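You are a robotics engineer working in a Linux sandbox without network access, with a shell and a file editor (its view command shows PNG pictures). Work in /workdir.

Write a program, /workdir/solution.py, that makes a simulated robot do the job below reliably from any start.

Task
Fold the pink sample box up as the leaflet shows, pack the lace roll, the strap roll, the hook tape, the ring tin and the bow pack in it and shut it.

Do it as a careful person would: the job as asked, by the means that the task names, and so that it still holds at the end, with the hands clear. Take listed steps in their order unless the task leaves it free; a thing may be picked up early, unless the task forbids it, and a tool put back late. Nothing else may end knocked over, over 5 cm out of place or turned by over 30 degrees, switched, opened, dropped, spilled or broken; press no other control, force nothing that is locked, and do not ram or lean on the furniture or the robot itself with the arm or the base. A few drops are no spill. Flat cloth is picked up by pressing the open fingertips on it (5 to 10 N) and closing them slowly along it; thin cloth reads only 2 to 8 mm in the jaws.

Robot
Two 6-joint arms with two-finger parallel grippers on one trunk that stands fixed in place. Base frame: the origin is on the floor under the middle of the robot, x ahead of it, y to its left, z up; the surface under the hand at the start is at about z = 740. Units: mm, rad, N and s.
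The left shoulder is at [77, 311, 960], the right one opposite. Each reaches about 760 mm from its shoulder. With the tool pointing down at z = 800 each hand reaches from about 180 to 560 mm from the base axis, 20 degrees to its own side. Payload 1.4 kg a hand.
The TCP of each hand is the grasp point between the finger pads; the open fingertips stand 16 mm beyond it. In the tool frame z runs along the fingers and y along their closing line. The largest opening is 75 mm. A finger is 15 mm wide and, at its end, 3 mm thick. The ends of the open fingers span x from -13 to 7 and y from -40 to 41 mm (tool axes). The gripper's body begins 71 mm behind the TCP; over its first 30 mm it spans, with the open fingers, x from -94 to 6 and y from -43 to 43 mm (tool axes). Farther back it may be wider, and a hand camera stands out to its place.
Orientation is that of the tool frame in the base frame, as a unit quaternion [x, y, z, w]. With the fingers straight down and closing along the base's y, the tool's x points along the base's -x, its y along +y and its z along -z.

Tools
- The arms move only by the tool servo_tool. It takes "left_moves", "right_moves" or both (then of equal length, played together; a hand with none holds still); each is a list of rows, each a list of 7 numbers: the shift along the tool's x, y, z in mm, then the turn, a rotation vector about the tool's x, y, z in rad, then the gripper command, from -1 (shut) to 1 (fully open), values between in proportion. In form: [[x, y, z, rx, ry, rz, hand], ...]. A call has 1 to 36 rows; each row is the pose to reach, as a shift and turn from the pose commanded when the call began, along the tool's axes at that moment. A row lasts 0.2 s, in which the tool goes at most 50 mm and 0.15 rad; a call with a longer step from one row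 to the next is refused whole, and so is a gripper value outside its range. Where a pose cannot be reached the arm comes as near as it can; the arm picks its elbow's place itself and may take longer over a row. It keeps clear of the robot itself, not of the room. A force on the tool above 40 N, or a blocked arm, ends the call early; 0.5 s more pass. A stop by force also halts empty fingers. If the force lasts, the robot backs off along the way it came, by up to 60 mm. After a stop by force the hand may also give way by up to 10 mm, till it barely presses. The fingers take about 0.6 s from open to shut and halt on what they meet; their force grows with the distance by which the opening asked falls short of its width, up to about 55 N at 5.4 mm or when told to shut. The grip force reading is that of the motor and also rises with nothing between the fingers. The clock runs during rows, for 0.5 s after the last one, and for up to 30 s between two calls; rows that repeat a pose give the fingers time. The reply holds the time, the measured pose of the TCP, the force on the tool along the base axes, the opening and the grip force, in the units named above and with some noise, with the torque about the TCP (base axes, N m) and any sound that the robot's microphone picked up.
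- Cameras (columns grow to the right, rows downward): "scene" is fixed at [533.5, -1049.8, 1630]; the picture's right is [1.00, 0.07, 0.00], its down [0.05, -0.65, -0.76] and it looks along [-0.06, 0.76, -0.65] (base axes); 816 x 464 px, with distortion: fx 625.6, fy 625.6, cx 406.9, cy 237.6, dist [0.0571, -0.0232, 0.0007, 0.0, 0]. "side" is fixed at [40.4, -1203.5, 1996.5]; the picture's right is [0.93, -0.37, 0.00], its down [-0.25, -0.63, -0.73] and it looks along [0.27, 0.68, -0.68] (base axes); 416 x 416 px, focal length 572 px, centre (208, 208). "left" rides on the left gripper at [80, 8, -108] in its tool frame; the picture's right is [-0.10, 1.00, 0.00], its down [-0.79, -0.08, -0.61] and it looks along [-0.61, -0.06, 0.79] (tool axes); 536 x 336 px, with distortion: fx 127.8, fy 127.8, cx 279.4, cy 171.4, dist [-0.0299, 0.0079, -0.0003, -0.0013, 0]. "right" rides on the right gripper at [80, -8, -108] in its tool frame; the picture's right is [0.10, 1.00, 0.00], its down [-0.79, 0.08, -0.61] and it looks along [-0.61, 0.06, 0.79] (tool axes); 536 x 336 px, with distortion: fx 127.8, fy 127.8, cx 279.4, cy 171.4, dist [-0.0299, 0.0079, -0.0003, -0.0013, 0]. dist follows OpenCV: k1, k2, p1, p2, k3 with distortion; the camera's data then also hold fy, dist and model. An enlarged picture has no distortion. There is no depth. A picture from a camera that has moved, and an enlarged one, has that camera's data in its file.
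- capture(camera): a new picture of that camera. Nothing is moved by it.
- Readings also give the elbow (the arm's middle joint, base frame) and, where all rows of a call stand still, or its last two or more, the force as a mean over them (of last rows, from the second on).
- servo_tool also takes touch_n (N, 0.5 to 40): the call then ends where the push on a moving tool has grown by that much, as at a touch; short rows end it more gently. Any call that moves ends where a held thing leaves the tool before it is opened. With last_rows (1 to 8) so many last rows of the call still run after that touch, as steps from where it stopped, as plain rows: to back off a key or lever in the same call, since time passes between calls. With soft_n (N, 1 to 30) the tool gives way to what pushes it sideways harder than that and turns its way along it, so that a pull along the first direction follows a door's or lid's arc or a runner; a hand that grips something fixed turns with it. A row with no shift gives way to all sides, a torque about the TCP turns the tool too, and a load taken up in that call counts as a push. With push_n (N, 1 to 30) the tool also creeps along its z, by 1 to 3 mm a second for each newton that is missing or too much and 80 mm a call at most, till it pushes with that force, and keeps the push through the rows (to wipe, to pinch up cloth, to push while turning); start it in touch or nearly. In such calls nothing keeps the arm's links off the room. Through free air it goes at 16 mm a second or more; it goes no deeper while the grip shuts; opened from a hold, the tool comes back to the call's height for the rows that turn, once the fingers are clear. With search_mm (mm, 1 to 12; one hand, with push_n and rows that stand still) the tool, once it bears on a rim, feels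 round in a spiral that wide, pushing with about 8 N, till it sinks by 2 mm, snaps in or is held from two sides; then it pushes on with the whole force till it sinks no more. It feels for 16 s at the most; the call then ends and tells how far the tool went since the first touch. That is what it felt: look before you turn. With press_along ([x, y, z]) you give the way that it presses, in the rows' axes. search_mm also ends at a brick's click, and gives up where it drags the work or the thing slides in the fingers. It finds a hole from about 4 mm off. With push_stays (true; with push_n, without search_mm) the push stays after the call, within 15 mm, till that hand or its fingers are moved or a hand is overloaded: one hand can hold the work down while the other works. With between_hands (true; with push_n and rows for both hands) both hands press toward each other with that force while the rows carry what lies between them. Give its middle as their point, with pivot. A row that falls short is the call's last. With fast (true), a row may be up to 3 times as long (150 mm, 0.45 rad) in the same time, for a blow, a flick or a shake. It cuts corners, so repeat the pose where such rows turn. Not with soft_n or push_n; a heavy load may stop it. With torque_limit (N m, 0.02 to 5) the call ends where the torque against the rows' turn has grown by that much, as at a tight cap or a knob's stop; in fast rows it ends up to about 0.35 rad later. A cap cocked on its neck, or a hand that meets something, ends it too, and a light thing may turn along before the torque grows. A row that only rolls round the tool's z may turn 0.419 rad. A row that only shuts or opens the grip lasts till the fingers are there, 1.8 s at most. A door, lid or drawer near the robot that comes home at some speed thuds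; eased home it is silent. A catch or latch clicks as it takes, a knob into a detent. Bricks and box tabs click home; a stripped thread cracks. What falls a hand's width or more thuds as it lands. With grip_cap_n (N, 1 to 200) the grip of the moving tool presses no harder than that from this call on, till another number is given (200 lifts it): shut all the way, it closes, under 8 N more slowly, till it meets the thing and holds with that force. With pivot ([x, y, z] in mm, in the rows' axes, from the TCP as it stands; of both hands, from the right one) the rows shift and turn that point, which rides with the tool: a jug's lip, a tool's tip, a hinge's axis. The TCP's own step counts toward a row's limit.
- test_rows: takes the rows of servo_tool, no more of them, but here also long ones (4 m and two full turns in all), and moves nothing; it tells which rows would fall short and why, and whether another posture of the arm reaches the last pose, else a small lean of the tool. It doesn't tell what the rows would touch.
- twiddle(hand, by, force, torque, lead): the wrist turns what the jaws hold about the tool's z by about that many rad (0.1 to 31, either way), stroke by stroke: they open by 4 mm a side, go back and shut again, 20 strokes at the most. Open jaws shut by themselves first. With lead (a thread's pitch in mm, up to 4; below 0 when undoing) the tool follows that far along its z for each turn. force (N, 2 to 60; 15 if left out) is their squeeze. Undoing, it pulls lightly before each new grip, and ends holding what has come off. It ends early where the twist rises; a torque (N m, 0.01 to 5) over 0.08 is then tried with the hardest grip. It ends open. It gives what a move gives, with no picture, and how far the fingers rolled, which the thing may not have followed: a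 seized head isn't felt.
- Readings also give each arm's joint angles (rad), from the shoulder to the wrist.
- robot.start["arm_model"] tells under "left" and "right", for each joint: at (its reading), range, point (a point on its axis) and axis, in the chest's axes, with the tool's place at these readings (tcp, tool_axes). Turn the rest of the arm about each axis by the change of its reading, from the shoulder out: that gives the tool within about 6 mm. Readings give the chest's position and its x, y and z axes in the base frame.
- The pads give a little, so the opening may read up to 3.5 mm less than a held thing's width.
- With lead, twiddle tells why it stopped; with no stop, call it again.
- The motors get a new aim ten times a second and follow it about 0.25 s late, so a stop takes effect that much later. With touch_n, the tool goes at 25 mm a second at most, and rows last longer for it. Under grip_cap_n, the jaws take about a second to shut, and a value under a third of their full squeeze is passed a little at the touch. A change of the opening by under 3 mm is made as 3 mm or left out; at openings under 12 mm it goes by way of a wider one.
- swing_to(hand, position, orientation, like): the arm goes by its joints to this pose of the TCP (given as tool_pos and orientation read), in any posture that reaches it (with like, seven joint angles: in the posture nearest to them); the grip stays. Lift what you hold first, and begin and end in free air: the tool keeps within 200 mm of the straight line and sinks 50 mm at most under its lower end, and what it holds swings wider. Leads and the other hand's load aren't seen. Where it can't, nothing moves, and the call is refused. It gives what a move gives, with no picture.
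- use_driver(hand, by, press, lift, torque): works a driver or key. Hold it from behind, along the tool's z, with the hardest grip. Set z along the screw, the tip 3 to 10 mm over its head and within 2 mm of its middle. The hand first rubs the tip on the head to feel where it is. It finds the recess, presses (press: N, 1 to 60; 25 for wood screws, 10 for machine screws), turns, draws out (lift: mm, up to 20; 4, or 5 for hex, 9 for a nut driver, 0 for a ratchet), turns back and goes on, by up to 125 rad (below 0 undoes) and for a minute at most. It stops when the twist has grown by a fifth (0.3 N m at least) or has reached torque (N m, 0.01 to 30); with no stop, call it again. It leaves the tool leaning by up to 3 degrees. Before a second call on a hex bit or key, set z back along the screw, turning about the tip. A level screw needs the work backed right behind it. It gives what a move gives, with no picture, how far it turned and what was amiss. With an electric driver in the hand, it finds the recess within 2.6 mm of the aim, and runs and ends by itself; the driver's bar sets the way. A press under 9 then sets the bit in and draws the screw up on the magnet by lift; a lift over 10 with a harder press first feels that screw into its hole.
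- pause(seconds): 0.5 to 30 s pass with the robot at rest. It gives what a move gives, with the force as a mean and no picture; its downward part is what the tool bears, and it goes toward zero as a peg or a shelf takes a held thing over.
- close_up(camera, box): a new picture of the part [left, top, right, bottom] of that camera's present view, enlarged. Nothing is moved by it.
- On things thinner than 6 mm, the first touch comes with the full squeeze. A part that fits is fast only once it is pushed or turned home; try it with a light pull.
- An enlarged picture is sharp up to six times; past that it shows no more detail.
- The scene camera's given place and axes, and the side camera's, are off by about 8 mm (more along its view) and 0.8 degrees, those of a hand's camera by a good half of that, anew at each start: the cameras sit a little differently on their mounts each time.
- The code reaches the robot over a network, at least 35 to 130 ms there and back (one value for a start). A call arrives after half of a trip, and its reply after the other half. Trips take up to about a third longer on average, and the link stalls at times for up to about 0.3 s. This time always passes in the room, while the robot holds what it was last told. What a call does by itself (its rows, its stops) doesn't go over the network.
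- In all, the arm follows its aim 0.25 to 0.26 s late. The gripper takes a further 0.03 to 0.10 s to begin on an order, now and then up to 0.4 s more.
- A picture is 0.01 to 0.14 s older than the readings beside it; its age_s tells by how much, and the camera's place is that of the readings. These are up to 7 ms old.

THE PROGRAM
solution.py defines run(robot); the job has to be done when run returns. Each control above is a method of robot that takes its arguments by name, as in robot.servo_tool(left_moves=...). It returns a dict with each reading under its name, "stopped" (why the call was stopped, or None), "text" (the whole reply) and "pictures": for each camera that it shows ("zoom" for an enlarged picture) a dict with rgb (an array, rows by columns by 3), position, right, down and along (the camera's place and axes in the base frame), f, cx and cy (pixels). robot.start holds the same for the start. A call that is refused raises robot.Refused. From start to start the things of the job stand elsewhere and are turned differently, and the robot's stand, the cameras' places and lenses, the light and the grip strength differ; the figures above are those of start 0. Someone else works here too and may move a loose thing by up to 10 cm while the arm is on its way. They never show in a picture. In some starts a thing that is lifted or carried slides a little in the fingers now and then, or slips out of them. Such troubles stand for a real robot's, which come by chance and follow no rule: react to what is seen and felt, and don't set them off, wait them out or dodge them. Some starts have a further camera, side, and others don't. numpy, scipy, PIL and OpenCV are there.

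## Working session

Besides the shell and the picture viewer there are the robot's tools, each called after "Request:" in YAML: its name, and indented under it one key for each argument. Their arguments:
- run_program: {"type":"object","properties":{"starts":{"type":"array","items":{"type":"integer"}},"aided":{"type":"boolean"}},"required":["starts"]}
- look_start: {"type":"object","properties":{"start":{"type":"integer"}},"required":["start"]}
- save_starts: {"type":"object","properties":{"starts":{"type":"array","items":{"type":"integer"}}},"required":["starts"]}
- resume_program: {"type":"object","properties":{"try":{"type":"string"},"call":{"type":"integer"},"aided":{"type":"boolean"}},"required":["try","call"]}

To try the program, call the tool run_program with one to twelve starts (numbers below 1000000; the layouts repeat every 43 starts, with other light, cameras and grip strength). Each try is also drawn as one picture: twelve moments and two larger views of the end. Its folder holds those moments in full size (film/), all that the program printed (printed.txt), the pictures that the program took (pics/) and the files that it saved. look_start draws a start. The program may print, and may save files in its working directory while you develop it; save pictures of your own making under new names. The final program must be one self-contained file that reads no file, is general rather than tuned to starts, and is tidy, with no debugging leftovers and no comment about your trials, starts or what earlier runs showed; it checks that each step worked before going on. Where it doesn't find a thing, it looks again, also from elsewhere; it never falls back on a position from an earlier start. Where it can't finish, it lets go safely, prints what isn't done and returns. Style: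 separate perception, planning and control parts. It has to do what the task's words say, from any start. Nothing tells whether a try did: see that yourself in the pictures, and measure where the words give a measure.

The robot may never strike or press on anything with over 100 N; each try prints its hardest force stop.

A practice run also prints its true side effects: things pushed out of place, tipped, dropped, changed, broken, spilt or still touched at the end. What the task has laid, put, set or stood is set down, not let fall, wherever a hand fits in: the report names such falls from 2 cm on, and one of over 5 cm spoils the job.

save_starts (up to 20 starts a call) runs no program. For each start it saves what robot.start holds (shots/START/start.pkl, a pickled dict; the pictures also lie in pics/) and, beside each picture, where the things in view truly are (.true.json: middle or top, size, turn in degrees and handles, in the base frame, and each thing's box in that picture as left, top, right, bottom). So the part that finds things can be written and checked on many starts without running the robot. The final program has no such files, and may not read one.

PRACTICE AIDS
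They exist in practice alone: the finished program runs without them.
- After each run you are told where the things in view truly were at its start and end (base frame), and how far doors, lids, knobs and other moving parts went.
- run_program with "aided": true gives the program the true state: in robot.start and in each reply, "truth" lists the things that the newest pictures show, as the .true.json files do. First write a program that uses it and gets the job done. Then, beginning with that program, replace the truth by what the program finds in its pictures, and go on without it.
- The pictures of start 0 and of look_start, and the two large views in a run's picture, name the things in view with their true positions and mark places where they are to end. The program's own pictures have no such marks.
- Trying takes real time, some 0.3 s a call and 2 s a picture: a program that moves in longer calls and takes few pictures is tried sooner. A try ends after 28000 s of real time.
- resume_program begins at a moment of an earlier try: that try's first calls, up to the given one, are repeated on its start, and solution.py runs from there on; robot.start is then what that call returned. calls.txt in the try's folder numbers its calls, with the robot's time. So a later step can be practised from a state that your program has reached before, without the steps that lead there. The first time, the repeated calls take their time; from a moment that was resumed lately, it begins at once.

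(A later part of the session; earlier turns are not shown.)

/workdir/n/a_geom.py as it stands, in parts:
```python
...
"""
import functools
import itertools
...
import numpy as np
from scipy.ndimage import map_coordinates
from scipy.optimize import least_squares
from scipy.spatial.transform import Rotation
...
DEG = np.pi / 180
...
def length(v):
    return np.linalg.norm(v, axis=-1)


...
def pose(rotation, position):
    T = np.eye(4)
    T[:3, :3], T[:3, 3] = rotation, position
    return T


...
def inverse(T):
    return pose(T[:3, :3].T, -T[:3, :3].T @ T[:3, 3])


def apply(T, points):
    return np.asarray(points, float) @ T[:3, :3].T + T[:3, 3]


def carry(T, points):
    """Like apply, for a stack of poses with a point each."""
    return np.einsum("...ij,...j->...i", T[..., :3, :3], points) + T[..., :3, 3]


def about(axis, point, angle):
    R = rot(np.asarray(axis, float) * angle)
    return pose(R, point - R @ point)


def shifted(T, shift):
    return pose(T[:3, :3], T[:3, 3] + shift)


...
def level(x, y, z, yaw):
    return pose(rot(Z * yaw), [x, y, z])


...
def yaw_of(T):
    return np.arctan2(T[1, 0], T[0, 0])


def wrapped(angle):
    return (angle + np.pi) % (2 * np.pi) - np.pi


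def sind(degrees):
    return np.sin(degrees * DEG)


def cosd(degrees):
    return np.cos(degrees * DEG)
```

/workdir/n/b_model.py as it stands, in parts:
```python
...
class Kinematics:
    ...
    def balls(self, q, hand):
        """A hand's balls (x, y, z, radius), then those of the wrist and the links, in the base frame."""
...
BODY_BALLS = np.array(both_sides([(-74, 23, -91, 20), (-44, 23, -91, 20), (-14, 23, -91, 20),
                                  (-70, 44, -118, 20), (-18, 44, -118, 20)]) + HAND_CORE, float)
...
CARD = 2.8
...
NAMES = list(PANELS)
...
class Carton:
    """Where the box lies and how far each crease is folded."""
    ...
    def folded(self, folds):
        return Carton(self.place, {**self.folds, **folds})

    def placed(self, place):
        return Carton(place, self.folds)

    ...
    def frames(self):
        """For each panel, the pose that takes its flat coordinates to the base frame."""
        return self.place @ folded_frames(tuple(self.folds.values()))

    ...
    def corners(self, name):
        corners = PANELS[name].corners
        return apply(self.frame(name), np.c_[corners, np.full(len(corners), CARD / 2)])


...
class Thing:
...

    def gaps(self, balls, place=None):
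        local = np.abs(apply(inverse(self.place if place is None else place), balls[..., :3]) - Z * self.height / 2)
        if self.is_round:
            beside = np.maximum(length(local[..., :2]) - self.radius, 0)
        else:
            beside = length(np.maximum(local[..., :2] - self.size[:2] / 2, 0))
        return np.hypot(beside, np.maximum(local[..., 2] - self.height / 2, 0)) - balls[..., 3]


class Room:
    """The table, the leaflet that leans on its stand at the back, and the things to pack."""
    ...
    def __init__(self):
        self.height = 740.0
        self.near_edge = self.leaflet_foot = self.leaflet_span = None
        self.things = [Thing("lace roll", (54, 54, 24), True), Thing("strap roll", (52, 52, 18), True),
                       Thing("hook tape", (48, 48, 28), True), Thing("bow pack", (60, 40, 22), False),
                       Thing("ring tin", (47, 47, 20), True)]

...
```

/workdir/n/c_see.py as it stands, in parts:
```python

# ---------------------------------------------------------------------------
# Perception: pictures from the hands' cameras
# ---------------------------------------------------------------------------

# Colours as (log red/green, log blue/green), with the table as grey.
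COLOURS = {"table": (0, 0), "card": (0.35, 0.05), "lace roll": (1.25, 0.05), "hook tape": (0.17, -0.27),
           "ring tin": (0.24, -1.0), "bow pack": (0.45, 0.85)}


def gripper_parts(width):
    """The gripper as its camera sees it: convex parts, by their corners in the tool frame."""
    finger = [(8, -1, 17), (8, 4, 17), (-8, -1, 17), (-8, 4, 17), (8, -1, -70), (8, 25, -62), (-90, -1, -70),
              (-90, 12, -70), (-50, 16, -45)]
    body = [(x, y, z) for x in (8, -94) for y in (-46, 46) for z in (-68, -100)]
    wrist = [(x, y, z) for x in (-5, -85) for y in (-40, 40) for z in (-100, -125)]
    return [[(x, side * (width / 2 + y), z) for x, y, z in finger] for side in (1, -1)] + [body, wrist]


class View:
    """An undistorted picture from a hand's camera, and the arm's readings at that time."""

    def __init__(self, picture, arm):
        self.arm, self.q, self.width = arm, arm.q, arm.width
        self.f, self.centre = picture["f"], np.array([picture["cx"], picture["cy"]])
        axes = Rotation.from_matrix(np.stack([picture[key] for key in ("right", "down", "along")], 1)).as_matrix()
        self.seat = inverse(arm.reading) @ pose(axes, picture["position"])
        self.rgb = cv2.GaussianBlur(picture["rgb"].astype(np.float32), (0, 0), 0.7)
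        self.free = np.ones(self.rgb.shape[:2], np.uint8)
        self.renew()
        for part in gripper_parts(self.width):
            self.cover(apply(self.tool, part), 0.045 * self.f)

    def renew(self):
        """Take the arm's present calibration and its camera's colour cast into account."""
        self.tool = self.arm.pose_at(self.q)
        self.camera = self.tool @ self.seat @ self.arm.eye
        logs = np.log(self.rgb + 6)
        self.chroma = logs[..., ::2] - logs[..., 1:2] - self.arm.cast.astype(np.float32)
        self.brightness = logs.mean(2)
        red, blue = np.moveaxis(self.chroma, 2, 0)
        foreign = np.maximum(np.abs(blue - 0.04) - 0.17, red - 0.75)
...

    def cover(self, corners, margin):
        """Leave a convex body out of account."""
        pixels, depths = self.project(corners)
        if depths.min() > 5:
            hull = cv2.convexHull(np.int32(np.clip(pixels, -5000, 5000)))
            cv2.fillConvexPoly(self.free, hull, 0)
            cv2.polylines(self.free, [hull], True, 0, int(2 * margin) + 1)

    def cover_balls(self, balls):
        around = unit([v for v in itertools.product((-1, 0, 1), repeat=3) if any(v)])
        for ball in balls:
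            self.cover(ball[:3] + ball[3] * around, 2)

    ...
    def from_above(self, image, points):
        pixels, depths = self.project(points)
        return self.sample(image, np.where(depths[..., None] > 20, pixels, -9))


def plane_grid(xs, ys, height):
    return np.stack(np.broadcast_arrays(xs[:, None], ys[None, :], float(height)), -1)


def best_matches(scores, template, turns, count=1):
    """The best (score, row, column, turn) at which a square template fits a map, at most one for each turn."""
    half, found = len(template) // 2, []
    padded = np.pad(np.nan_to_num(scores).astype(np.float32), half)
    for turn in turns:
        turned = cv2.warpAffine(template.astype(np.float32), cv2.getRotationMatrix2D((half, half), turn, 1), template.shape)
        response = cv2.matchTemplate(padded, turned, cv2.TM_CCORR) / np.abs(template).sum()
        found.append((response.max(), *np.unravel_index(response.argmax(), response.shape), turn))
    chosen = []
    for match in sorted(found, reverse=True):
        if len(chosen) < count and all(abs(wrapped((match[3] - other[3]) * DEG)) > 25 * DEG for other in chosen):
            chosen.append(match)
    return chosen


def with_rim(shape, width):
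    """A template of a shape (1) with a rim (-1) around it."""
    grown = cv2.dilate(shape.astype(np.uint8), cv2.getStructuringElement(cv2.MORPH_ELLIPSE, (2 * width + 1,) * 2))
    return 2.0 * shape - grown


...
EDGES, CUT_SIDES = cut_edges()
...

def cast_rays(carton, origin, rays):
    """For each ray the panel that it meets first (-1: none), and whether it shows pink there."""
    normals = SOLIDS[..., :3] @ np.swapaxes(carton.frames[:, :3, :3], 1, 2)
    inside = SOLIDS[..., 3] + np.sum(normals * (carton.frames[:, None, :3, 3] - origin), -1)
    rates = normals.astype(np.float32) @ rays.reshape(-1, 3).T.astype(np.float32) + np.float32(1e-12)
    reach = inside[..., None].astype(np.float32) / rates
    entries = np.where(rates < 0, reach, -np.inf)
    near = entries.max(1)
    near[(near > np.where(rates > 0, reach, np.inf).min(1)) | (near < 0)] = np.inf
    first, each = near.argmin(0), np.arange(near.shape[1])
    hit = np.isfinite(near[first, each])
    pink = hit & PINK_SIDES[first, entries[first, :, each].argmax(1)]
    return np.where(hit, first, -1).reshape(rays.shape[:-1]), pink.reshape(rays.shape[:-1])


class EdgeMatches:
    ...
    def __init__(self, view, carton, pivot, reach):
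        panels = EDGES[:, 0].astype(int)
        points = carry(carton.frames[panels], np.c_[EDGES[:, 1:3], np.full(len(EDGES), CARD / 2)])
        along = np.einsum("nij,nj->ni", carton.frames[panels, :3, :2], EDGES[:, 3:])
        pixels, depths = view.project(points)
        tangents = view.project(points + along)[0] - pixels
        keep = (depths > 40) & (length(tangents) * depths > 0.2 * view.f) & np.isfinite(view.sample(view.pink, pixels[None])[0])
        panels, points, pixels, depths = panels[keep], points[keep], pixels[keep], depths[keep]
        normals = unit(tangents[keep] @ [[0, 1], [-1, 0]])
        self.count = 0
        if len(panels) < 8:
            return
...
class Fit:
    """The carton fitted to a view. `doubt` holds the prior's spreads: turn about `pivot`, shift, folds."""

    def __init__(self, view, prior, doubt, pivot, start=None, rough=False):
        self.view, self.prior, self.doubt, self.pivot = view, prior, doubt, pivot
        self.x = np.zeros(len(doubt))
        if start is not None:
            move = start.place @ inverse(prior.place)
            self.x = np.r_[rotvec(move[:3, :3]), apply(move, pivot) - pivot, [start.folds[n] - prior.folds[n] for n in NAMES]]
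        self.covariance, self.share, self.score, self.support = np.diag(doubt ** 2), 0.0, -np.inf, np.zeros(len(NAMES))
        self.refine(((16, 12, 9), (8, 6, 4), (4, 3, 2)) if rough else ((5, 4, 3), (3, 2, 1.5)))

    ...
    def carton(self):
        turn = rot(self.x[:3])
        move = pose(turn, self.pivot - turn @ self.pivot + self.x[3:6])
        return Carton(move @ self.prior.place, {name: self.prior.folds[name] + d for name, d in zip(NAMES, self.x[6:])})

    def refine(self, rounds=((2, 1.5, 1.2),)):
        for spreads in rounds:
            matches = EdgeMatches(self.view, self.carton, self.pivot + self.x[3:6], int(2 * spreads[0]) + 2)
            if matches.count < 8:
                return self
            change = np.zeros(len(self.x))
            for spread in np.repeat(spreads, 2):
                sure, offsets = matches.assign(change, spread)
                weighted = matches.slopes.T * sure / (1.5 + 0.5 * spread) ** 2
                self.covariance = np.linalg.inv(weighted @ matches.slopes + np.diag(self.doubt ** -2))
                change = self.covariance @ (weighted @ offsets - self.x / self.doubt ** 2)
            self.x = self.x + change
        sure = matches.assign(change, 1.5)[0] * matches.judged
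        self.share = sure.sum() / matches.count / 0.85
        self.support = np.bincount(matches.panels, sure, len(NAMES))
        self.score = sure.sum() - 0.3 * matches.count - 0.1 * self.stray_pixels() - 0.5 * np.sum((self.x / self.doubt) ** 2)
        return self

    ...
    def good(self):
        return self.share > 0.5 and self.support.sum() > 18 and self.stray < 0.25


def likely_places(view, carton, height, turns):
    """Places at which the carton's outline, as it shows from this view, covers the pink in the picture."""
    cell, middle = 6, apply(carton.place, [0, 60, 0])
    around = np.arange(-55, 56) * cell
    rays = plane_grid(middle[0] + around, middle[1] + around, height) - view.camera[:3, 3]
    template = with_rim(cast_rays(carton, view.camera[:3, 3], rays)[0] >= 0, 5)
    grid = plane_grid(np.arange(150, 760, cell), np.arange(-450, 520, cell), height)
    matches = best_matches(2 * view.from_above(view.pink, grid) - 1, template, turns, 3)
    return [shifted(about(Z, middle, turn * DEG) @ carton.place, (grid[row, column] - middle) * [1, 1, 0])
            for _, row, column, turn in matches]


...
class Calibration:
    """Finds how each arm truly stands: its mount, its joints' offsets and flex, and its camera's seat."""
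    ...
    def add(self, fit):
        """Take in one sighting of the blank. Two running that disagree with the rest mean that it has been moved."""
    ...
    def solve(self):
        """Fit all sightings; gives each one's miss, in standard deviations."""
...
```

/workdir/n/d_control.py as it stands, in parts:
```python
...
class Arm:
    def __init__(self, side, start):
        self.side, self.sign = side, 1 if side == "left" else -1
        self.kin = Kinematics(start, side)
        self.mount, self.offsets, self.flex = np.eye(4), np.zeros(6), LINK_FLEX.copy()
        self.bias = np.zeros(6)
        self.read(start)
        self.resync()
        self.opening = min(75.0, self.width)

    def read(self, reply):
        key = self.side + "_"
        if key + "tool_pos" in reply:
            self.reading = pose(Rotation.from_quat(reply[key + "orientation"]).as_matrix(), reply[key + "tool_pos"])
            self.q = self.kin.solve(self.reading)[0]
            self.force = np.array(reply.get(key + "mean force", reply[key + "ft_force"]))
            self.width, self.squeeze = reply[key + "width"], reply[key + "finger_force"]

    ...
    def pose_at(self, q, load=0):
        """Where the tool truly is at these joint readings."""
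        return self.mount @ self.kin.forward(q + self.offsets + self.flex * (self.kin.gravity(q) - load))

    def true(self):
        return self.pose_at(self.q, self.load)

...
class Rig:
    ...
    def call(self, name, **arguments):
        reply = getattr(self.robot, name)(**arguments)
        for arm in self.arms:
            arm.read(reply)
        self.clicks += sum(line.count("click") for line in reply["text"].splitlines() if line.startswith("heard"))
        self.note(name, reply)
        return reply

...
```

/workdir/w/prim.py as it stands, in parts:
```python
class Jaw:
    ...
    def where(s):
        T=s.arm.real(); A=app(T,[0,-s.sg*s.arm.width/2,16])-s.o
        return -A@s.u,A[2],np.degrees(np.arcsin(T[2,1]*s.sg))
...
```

```bash
cd /workdir; python3 - <<'P'
s=open('n/c_see.py').read()
a=s.index('class View:'); b=s.index('    def cover(self, corners, margin):')
s=s[:a]+'''class Camera:
    """A hand's camera, for one of its pictures and at the arm's readings of that time."""

    def __init__(self, picture, arm):
        self.arm, self.q, self.shape = arm, arm.q, picture["rgb"].shape[:2]
        self.f, self.centre = picture["f"], np.array([picture["cx"], picture["cy"]])
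        axes = Rotation.from_matrix(np.stack([picture[key] for key in ("right", "down", "along")], 1)).as_matrix()
        self.seat = inverse(arm.reading) @ pose(axes, picture["position"])
        self.put(arm.pose_at(arm.q))

    def put(self, tool):
        self.tool, self.camera = tool, tool @ self.seat @ self.arm.eye
        return self

    def project(self, points):
        """Pixels and depths."""
        local = apply(inverse(self.camera), points)
        return self.f * local[..., :2] / np.maximum(local[..., 2:], 1) + self.centre, local[..., 2]

    def rays(self, pixels):
        flat = (pixels - self.centre) / self.f
        return np.concatenate([flat, np.ones_like(flat[..., :1])], -1) @ self.camera[:3, :3].T

    def in_clear_field(self, points):
        """Which points show in the part of the picture that the gripper leaves free."""
        pixels, depths = self.project(points)
        aside, down = np.moveaxis((pixels - self.centre) / self.f, -1, 0)
        return (depths > 40) & (np.abs(aside) < 1.7) & (down > -1.25) & (down < np.where(np.abs(aside) > 0.75, 0.5, -0.05))

    def box_around(self, points):
        """The part of the picture that holds these points, to be enlarged."""
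        size = np.array(self.shape[::-1])
        pixels = np.clip(self.project(points)[0], 0, size * [1, 0.75])
        middle, half = (pixels.max(0) + pixels.min(0)) / 2, (pixels.max(0) - pixels.min(0)) / 2 + 25
        half = size * np.clip(np.max(half / size), 0.22, 0.42)
        middle = np.clip(middle, half, size - half)
        return [int(v) for v in (*(middle - half), *(middle + half))]


class View(Camera):
    """An undistorted picture, with the parts that the robot itself covers masked out."""

    def __init__(self, picture, arm):
        super().__init__(picture, arm)
        self.rgb = cv2.GaussianBlur(picture["rgb"].astype(np.float32), (0, 0), 0.7)
        self.free = np.ones(self.shape, np.uint8)
        for part in gripper_parts(arm.width):
            self.cover(apply(self.tool, part), 0.045 * self.f)
        self.renew()

    def renew(self):
        """Take the arm's present calibration and its camera's colour cast into account."""
        self.put(self.arm.pose_at(self.q))
        logs = np.log(self.rgb + 6)
        self.chroma = logs[..., ::2] - logs[..., 1:2] - self.arm.cast.astype(np.float32)
        self.brightness = logs.mean(2)
        red, blue = np.moveaxis(self.chroma, 2, 0)
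        foreign = np.maximum(np.abs(blue - 0.04) - 0.17, red - 0.75)
        self.pink = np.clip((red - 0.04) / 0.26, 0, 1) * np.clip(1 - foreign / 0.1, 0, 1)
        return self

    def balance(self):
        """Learn the camera's colour cast from the greyish parts of the picture."""
        greyish = (length(self.chroma) < 0.2) & (self.free > 0) & (self.brightness > np.median(self.brightness))
        self.arm.cast = self.arm.cast + np.median(self.chroma[greyish], 0)
        return self.renew()

    def without(self, things):
        """The same view with these things masked out."""
        view = copy.copy(self)
        view.free = self.free.copy()
        for thing in things:
            if thing.place is not None:
                view.cover(thing.corners(), 4)
        return view

'''+s[b:]
s=s.replace('''

# ---------------------------------------------------------------------------
# Perception: the arms' calibration''','''

# ---------------------------------------------------------------------------
# Perception: the things to pack, the table and the leaflet
# ---------------------------------------------------------------------------

def likeness(view, thing, grid):
    """For points at the height of a thing's top: from -1 to 1, how much they look like it."""
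    chroma = view.from_above(view.chroma, grid)
    if thing.name in COLOURS:
        apart = {name: length(chroma - colour) for name, colour in COLOURS.items()}
        own = apart.pop(thing.name)
        rest = np.min(list(apart.values()), 0)
        return np.clip(3 * (rest - own) / (rest + own), -1, 1)
    brightness = view.from_above(view.brightness, grid)
    filled = np.where(np.isnan(brightness), np.median(view.brightness[view.free > 0]), brightness)
    size = 2 * int(60 / (grid[1, 0, 0] - grid[0, 0, 0])) + 1
    darkness = cv2.medianBlur(np.uint8(40 * filled), size) / 40 - brightness
    return np.clip(np.minimum(darkness - 0.28, 0.3 - length(chroma)) / 0.12, -1, 1)


def silhouette(thing, place, eye, cell):
    """A template of the thing's outline, as seen from the eye and drawn at the height of its top."""
    half, top = int((thing.radius + 45) / cell), apply(place, Z * thing.height)
    rays = thing.corners(place) - eye
    points = (eye + rays * (top[2] - eye[2]) / rays[:, 2:] - top)[:, 1::-1] / cell + half
    shape = np.zeros((2 * half + 1,) * 2, np.uint8)
    cv2.fillConvexPoly(shape, cv2.convexHull(np.int32(16 * points)), 1, shift=4)
    core = cv2.distanceTransform(shape, cv2.DIST_L2, 3) > 9 / cell
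    return with_rim(shape, int(round(6 / cell))) - core


def find_thing(view, thing, xs, ys, floor):
    """How well (up to 1) the best match within these ranges fits, and the thing's place there."""
    place, yaws = level(np.mean(xs), np.mean(ys), floor, 0), np.arange(0, 180, 10) * DEG
    eye = place[:3, 3] + Z * 1e4
    for cell in (3, 1):
        margin = thing.radius + 40
        grid = plane_grid(np.arange(xs[0] - margin, xs[1] + margin, cell), np.arange(ys[0] - margin, ys[1] + margin, cell),
                          floor + thing.height)
        scores, inner = np.nan_to_num(likeness(view, thing, grid)).astype(np.float32), slice(int(margin / cell), -int(margin / cell))
        found = []
        for yaw in [0] if thing.is_round else yaws:
            response = match(scores, silhouette(thing, level(*place[:3, 3], yaw), eye, cell))[inner, inner]
            found.append((response.max(), yaw, *grid[inner, inner].reshape(-1, 3)[response.argmax(), :2]))
        score, yaw, x, y = max(found)
        place, eye = level(x, y, floor, yaw), view.camera[:3, 3]
        xs, ys, yaws = (x - 18, x + 18), (y - 18, y + 18), yaw + np.arange(-14, 15, 2) * DEG
    return score, place


def strongest_step(views, grid):
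    """The index along a grid's first axis at which the picture changes across all of its second: the table's rim."""
    steps = []
    for view in views:
        colours = view.from_above(np.dstack([view.brightness, view.chroma]), grid)
        colours[view.from_above(view.pink, grid) > 0.5] = np.nan
        steps.append(length(colours[4:] - colours[:-4]))
    steps = np.ma.masked_invalid(np.hstack(steps))
    profile = np.where(steps.count(1) > 20, np.ma.median(steps, 1).filled(0), 0)
    if profile.max() < 0.1:
        return None
    first = np.argmax(profile > max(0.09, 0.4 * profile.max()))
    return first + int(profile[first:first + 4].argmax()) + 2


def find_table(views, room, middle):
    """The table's near edge and its two ends, searched outward from a point on it."""
    xs = np.arange(middle[0] - 40, 60, -2)
    index = strongest_step(views, plane_grid(xs, np.arange(-380, 420, 8), room.height))
    if index is None:
        return False
    room.near_edge, ends = xs[index], []
    for sign in (-1, 1):
        ys = sign * np.arange(380, 860, 3)
        index = strongest_step(views, plane_grid(room.near_edge + np.arange(20, 380, 6), ys, room.height).swapaxes(0, 1))
        ends.append(ys[index or 0])
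    room.ends = tuple(ends)
    return True


def find_leaflet(views, room):
    """The foot of the white board at the back of the table."""
    xs, ys = room.near_edge + np.arange(200, 560, 3), np.arange(-420, 480, 3)
    votes = []
    for view in views:
        grid = plane_grid(xs, ys, room.height)
        brightness = view.from_above(view.brightness, grid)
        table = brightness[:35][view.from_above(view.pink, grid)[:35] < 0.2]
        if len(table) > 300:
            votes.append(np.nan_to_num(np.sign(brightness - np.median(table) - 0.33)))
    white = cv2.morphologyEx(np.uint8(np.sum(votes + [np.zeros((len(xs), len(ys)))], 0) > 0), cv2.MORPH_CLOSE, np.ones((3, 3)))
    _, labels, stats, _ = cv2.connectedComponentsWithStats(white)
    if len(stats) < 2 or stats[1:, cv2.CC_STAT_AREA].max() < 600:
        return False
    board = labels == 1 + stats[1:, cv2.CC_STAT_AREA].argmax()
    first = np.where(board.any(0), xs[board.argmax(0)], np.inf)
    room.leaflet_foot = np.sort(first)[20]
    columns = ys[first < room.leaflet_foot + 45]
    room.leaflet_span = columns.min(), columns.max()
    return True


# ---------------------------------------------------------------------------
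# Perception: the arms' calibration''')
a=s.index('def best_matches'); b=s.index('def with_rim')
s=s[:a]+'''def match(scores, template):
    """How well (-1 to 1) a square template fits a map of scores, centred at each of its cells."""
    padded = np.pad(scores, len(template) // 2)
    return cv2.matchTemplate(padded, template.astype(np.float32), cv2.TM_CCORR) / np.abs(template).sum()


'''+s[b:]
a=s.index('    matches = best_matches('); b=s.index('''

# ---------------------------------------------------------------------------
# Perception: the things''')
s=s[:a]+'''    scores, found = np.nan_to_num(2 * view.from_above(view.pink, grid) - 1), []
    for turn in turns:
        response = match(scores, cv2.warpAffine(template, cv2.getRotationMatrix2D((55, 55), turn, 1), template.shape))
        found.append((response.max(), turn, response.argmax()))
    places = {}
    for _, turn, index in sorted(found, reverse=True):
        if len(places) < 3 and all(abs(wrapped((turn - other) * DEG)) > 15 * DEG for other in places):
            places[turn] = shifted(about(Z, middle, turn * DEG) @ carton.place, (grid.reshape(-1, 3)[index] - middle) * [1, 1, 0])
    return list(places.values())
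'''+s[b:]
s=s.replace('''        points = carry(carton.frames[panels], np.c_[EDGES[:, 1:3], np.full(len(EDGES), CARD / 2)])
''','''        points = edge_points(carton)
''')
s=s.replace('''def cast_rays(carton''','''def edge_points(carton):
    return carry(carton.frames[EDGES[:, 0].astype(int)], np.c_[EDGES[:, 1:3], np.full(len(EDGES), CARD / 2)])


def cast_rays(carton''')
s=s.replace("self.covariance, self.share, self.score, self.support = np.diag(doubt ** 2), 0.0, -np.inf, np.zeros(len(NAMES))",
"self.covariance, self.support = np.diag(doubt ** 2), np.zeros(len(NAMES))\n        self.share, self.stray, self.score = 0.0, 1.0, -np.inf")
s=s.replace("def refine(self, rounds=((2, 1.5, 1.2),)):","def refine(self, rounds=((4, 3, 2), (2, 1.5, 1.2))):")
s=s.replace("start=None, rough=False):","start=None):").replace("self.refine(((16, 12, 9), (8, 6, 4), (4, 3, 2)) if rough else ((5, 4, 3), (3, 2, 1.5)))","self.refine(((16, 12, 9), (8, 6, 4), (4, 3, 2)) if wide_search else ((6, 4, 3), (3, 2, 2)))")
s=s.replace("pivot, start=None):","pivot, start=None, wide_search=True):")
s+='''

# ---------------------------------------------------------------------------
# Perception: what the robot believes, kept up to date by looking
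# ---------------------------------------------------------------------------

class Eyes:
    def __init__(self, rig):
        self.rig, self.room, self.carton = rig, Room(), None
        self.cameras = {arm: Camera(rig.robot.start["pictures"][arm.side], arm) for arm in rig.arms}
        self.calibration = Calibration(rig.arms, self.room.height)
        self.spreads = np.full(len(NAMES), 0.6)         # how uncertain each fold is

    def shoot(self, arm, points=None):
        """A view from the hand at rest: the whole of it, or enlarged around some points."""
        camera, other = self.cameras[arm].put(arm.true()), self.rig.other(arm)
        box = [0, 0, *camera.shape[::-1]] if points is None else camera.box_around(points)
        for _ in range(3):
            before = arm.q
            picture = self.rig.call("close_up", camera=arm.side, box=box)["pictures"]["zoom"]
            if np.abs(arm.q - before).max() < 0.0015:
                break
        view = View(picture, arm)
        view.cover_balls(other.kin.balls(other.kin.solve(other.true())[0], BODY_BALLS))
        for part in gripper_parts(other.width):
            view.cover(apply(other.true(), part), 5)
        return view

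    def sight_blank(self, view):
        """Find the flat blank in a view and calibrate the arm on it."""
        doubt = np.r_[[3 * DEG] * 3, [15] * 3, [0.05] * len(NAMES)]
        guess = self.carton or Carton(level(430, 60, self.room.height, 0))
        fits = [Fit(view, guess, doubt, view.tool[:3, 3]).refine()] if self.carton else []
        if not (fits and fits[0].clean):
            turns = range(-40, 41, 4) if self.carton else range(0, 360, 4)
            fits += [Fit(view, Carton(place), doubt, view.tool[:3, 3]).refine()
                     for place in likely_places(view, guess, self.room.height, turns)]
        fit = max(fits, key=lambda fit: fit.score)
        if fit.good:
            self.calibration.add(fit)
            self.carton = Carton(self.calibration.blank)
            self.room.height = self.carton.place[2, 3]
        return fit.good

    def expect(self, folds, spread):
        """These folds should now be about so."""
        self.carton = self.carton.folded(folds)
        self.spreads[[NAMES.index(name) for name in folds]] = spread

    def track(self, view, drift):
        """Fit the carton to a view; it may have shifted by about `drift`. False if it is not found there."""
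        view, place = view.without(self.room.things), self.carton.place
        prior = self.carton.placed(level(*place[:2, 3], self.room.height, yaw_of(place)))
        doubt = np.r_[0.4 * DEG, 0.4 * DEG, drift * DEG / 3, drift, drift, 1.2, self.spreads]

        def fits_near(prior):
            starts = [prior.folded({name: prior.folds[name] + step * spread}) for name, spread in zip(NAMES, self.spreads)
                      for step in (-2, -1, 1, 2) if spread > 6]
            return [Fit(view, prior, doubt, prior.place[:3, 3], start, wide_search) for start in [prior] + starts
                    for wide_search in (False, True)[:1 + (start is prior or drift > 5)]]

        fit = max(fits_near(prior), key=lambda fit: fit.score).refine()
        if not fit.clean:
            doubt[2:5] = 3 * DEG, 10, 10
            moved = [max(fits_near(fit.carton.placed(place)), key=lambda fit: fit.score).refine()
                     for place in likely_places(view, fit.carton.placed(prior.place), self.room.height, range(-30, 31, 5))[:2]]
            fit = max([fit] + moved, key=lambda other: other.score + 8 * (other is fit))
        self.fit = fit
        if fit.good:
            self.carton = fit.carton
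            touched = np.abs(list(self.carton.folds.values())) > 4
            self.spreads = np.hypot(np.sqrt(np.diag(fit.covariance)[6:]), np.where(touched, 1.2, 0.3))
        return fit.good

    def spot(self, view, thing, reach=None):
        """Look for a thing: within `reach` of where it was, or all over the table."""
        room = self.room
        xs, ys = (room.near_edge + 15, room.near_edge + 560), (room.ends[0] + 15, room.ends[1] - 15)
        if reach:
            x, y = thing.place[:2, 3]
            xs, ys = (max(xs[0], x - reach), x + reach), (y - reach, y + reach)
        others = [other for other in room.things if other is not thing and not (reach and other.place is not None
                                                                               and length(other.place[:3, 3] - thing.place[:3, 3]) < 40)]
        return find_thing(view.without(others if thing.name not in COLOURS else []), thing, xs, ys, room.height)

    def survey(self, views):
        """Find the table, the leaflet and the things in some wide views. True if nothing is missing."""
        views = [view.renew() for view in views]
        if not (find_table(views, self.room, self.carton.place[:3, 3]) and find_leaflet(views, self.room)):
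            return False
        for thing in sorted(self.room.things, key=lambda thing: thing.name not in COLOURS):
            score, place = max((self.spot(view, thing) for view in views), key=lambda found: found[0])
            thing.place, thing.score = place if score > 0.45 else None, score
        return all(thing.place is not None for thing in self.room.things)
'''
s=s.replace('''        return self.share > 0.5 and self.support.sum() > 18 and self.stray < 0.25
''','''        return self.share > 0.5 and self.support.sum() > 18 and self.stray < 0.2

    @property
    def clean(self):
        return self.good and self.share > 0.78 and self.stray < 0.08
''')
open('n/c_see.py','w').write(s)

s=open('n/a_geom.py').read().replace("import functools","import copy\nimport functools").replace("from scipy.ndimage import map_coordinates\n","")
open('n/a_geom.py','w').write(s)
s=open('n/b_model.py').read()
s=s.replace('''    def gaps(self, balls, place=None):''','''    def corners(self, place=None):
        """Points whose convex hull it is."""
        turns = np.arange(0, 360, 15)
        outline = np.c_[cosd(turns), sind(turns)] if self.is_round else np.array([(1, 1), (-1, 1), (-1, -1), (1, -1)])
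        points = [(*point, z) for z in (0, self.height) for point in outline * self.size[:2] / 2]
        return apply(self.place if place is None else place, points)

    def gaps(self, balls, place=None):''')
s=s.replace('''        self.near_edge = self.leaflet_foot = self.leaflet_span = None
''','''        # Until they have been seen, the bounds of the free space are taken to be tight.
        self.near_edge, self.ends = 0.0, (-560.0, 560.0)
        self.leaflet_foot, self.leaflet_span = 560.0, (-400.0, 400.0)
''')
open('n/b_model.py','w').write(s)
s=open('n/d_control.py').read()
s=s.replace('''        self.bias = np.zeros(6)
''','''        self.eye, self.cast = np.eye(4), np.zeros(2)        # its camera's misplacement and colour cast
        self.bias = np.zeros(6)
''')
open('n/d_control.py','w').write(s)
P
sed -n '/^class Fit/,/^def likely/p' n/c_see.py | head -30
```

```text
class Fit:
    """The carton fitted to a view. `doubt` holds the prior's spreads: turn about `pivot`, shift, folds."""

    def __init__(self, view, prior, doubt, pivot, start=None, wide_search=True):
        self.view, self.prior, self.doubt, self.pivot = view, prior, doubt, pivot
        self.x = np.zeros(len(doubt))
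        if start is not None:
            move = start.place @ inverse(prior.place)
            self.x = np.r_[rotvec(move[:3, :3]), apply(move, pivot) - pivot, [start.folds[n] - prior.folds[n] for n in NAMES]]
        self.covariance, self.support = np.diag(doubt ** 2), np.zeros(len(NAMES))
        self.share, self.stray, self.score = 0.0, 1.0, -np.inf
        self.refine(((16, 12, 9), (8, 6, 4), (4, 3, 2)) if wide_search else ((6, 4, 3), (3, 2, 2)))

    @property
    def carton(self):
        turn = rot(self.x[:3])
        move = pose(turn, self.pivot - turn @ self.pivot + self.x[3:6])
        return Carton(move @ self.prior.place, {name: self.prior.folds[name] + d for name, d in zip(NAMES, self.x[6:])})

    def refine(self, rounds=((4, 3, 2), (2, 1.5, 1.2))):
        for spreads in rounds:
            matches = EdgeMatches(self.view, self.carton, self.pivot + self.x[3:6], int(2 * spreads[0]) + 2)
            if matches.count < 8:
                return self
            change = np.zeros(len(self.x))
            for spread in np.repeat(spreads, 2):
                sure, offsets = matches.assign(change, spread)
                weighted = matches.slopes.T * sure / (1.5 + 0.5 * spread) ** 2
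                self.covariance = np.linalg.inv(weighted @ matches.slopes + np.diag(self.doubt ** -2))
                change = self.covariance @ (weighted @ offsets - self.x / self.doubt ** 2)
```

```bash
cd /workdir; grep -h NOTE runs/0{29,31,32,33,34,35,36,37,38,39,4,5}*/printed.txt | sed 's/^NOTE [0-9]* //' | sed 's/[0-9]\+\(\.[0-9]*\)\?/N/g' | cut -c1-220 | sort | uniq -c | sort -rn | head -20; grep -h -A1 -B1 NOTE runs/0{37,38,39,54}*/printed.txt | cut -c1-200 | head -30; grep -h "free\|slack" runs/04[0-6]*/printed.txt | cut -c1-170 | head -50
```

```text
      1 ['right hand out of reach, approached as far as the arm can: row N (row N: joint N at its end (N is at the shoulder); short by N mm and N rad)']
      1 ['left hand out of reach, approached as far as the arm can: row N (row N: the arm would meet the other arm; short by N mm and N rad)']
      1 ['heard: click, click']
     [89.7, 76.4, 103.9]
NOTE 26 ['heard: click, click']
28 push [  1. -71.  24.] F[-0. -0. 18.] w9.3/12 wt=80 iw=100 | box 391 8 742 177 
slack -2.2 42 tilt [ 54. 185.   4.] F[ 2.  2. 22.] w20.4/0 rlw=1 | box 426 31 742 180 
slack -1.4 66 tilt [-71. 228.   8.] F[ 1.  2. 24.] w37.6/0 llw=8 | box 417 25 742 178 
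slack -1.5 90 tilt [ 28. 257.   7.] F[ 3.  3. 32.] w55.0/12 lf=46 | box 425 23 742 -180 
94 free [ 28. 251.  14.] F[-3. -0. -1.] w75.0/0 lf=19 | box 425 23 742 -180 
slack 7.6 100 tilt [ 27. 253.   8.] F[-1. -0. 32.] w47.2/10 lf=74 | box 426 21 742 -180 
105 free [ 29. 251.  15.] F[-3. -0. -2.] w75.0/0 lf=40 | box 426 21 741 -180 
slack -5.4 113 tilt [ 25. 249.   5.] F[ 2.  3. 31.] w13.0/5 lf=151 | box 426 19 742 -180 
slack -0.1 25 tilt [ 71. 228.   8.] F[ 3.  4. 29.] w56.1/8 rlw=52 llw=8 | box 498 72 742 160 
29 free [ 70. 228.  14.] F[1. 2. 1.] w75.0/0 rlw=22 | box 498 72 742 160 
slack -1.0 37 tilt [ 67. 227.   5.] F[ 3.  3. 26.] w32.2/0 rlw=110 | box 498 72 742 160 
slack -1.2 60 tilt [-78. 239.  10.] F[ 1.  3. 22.] w53.2/8 llw=55 | box 498 73 742 160 
64 free [-71. 240.  19.] F[6. 4. 0.] w75.0/0 llw=24 | box 498 73 742 160 
slack 2.0 73 tilt [-71. 240.  10.] F[ 0.  2. 25.] w40.6/0 llw=95 | box 500 72 742 160 
25 free 20 [81. 81. 24.] F[ 2. -2.  0.] w30.4/0 rbe=84 bw=-1 lid=1 | box 426 39 742 179 
36 free 30 [81. 80. 24.] F[ 2. -2.  0.] w30.4/0 rbe=84 bw=-1 | box 426 39 742 179 
50 free 60 [81. 80. 24.] F[-1.  2. -0.] w30.4/0 rbe=84 lid=1 | box 427 39 742 179 
24 free [-49. 216.  19.] F[3. 1. 1.] w75.0/0 llw=89 | box 403 32 742 -180 
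40 free [ 49. 217.  14.] F[-5. -0. -2.] w75.0/0 rlw=89 | box 402 32 742 180 
```

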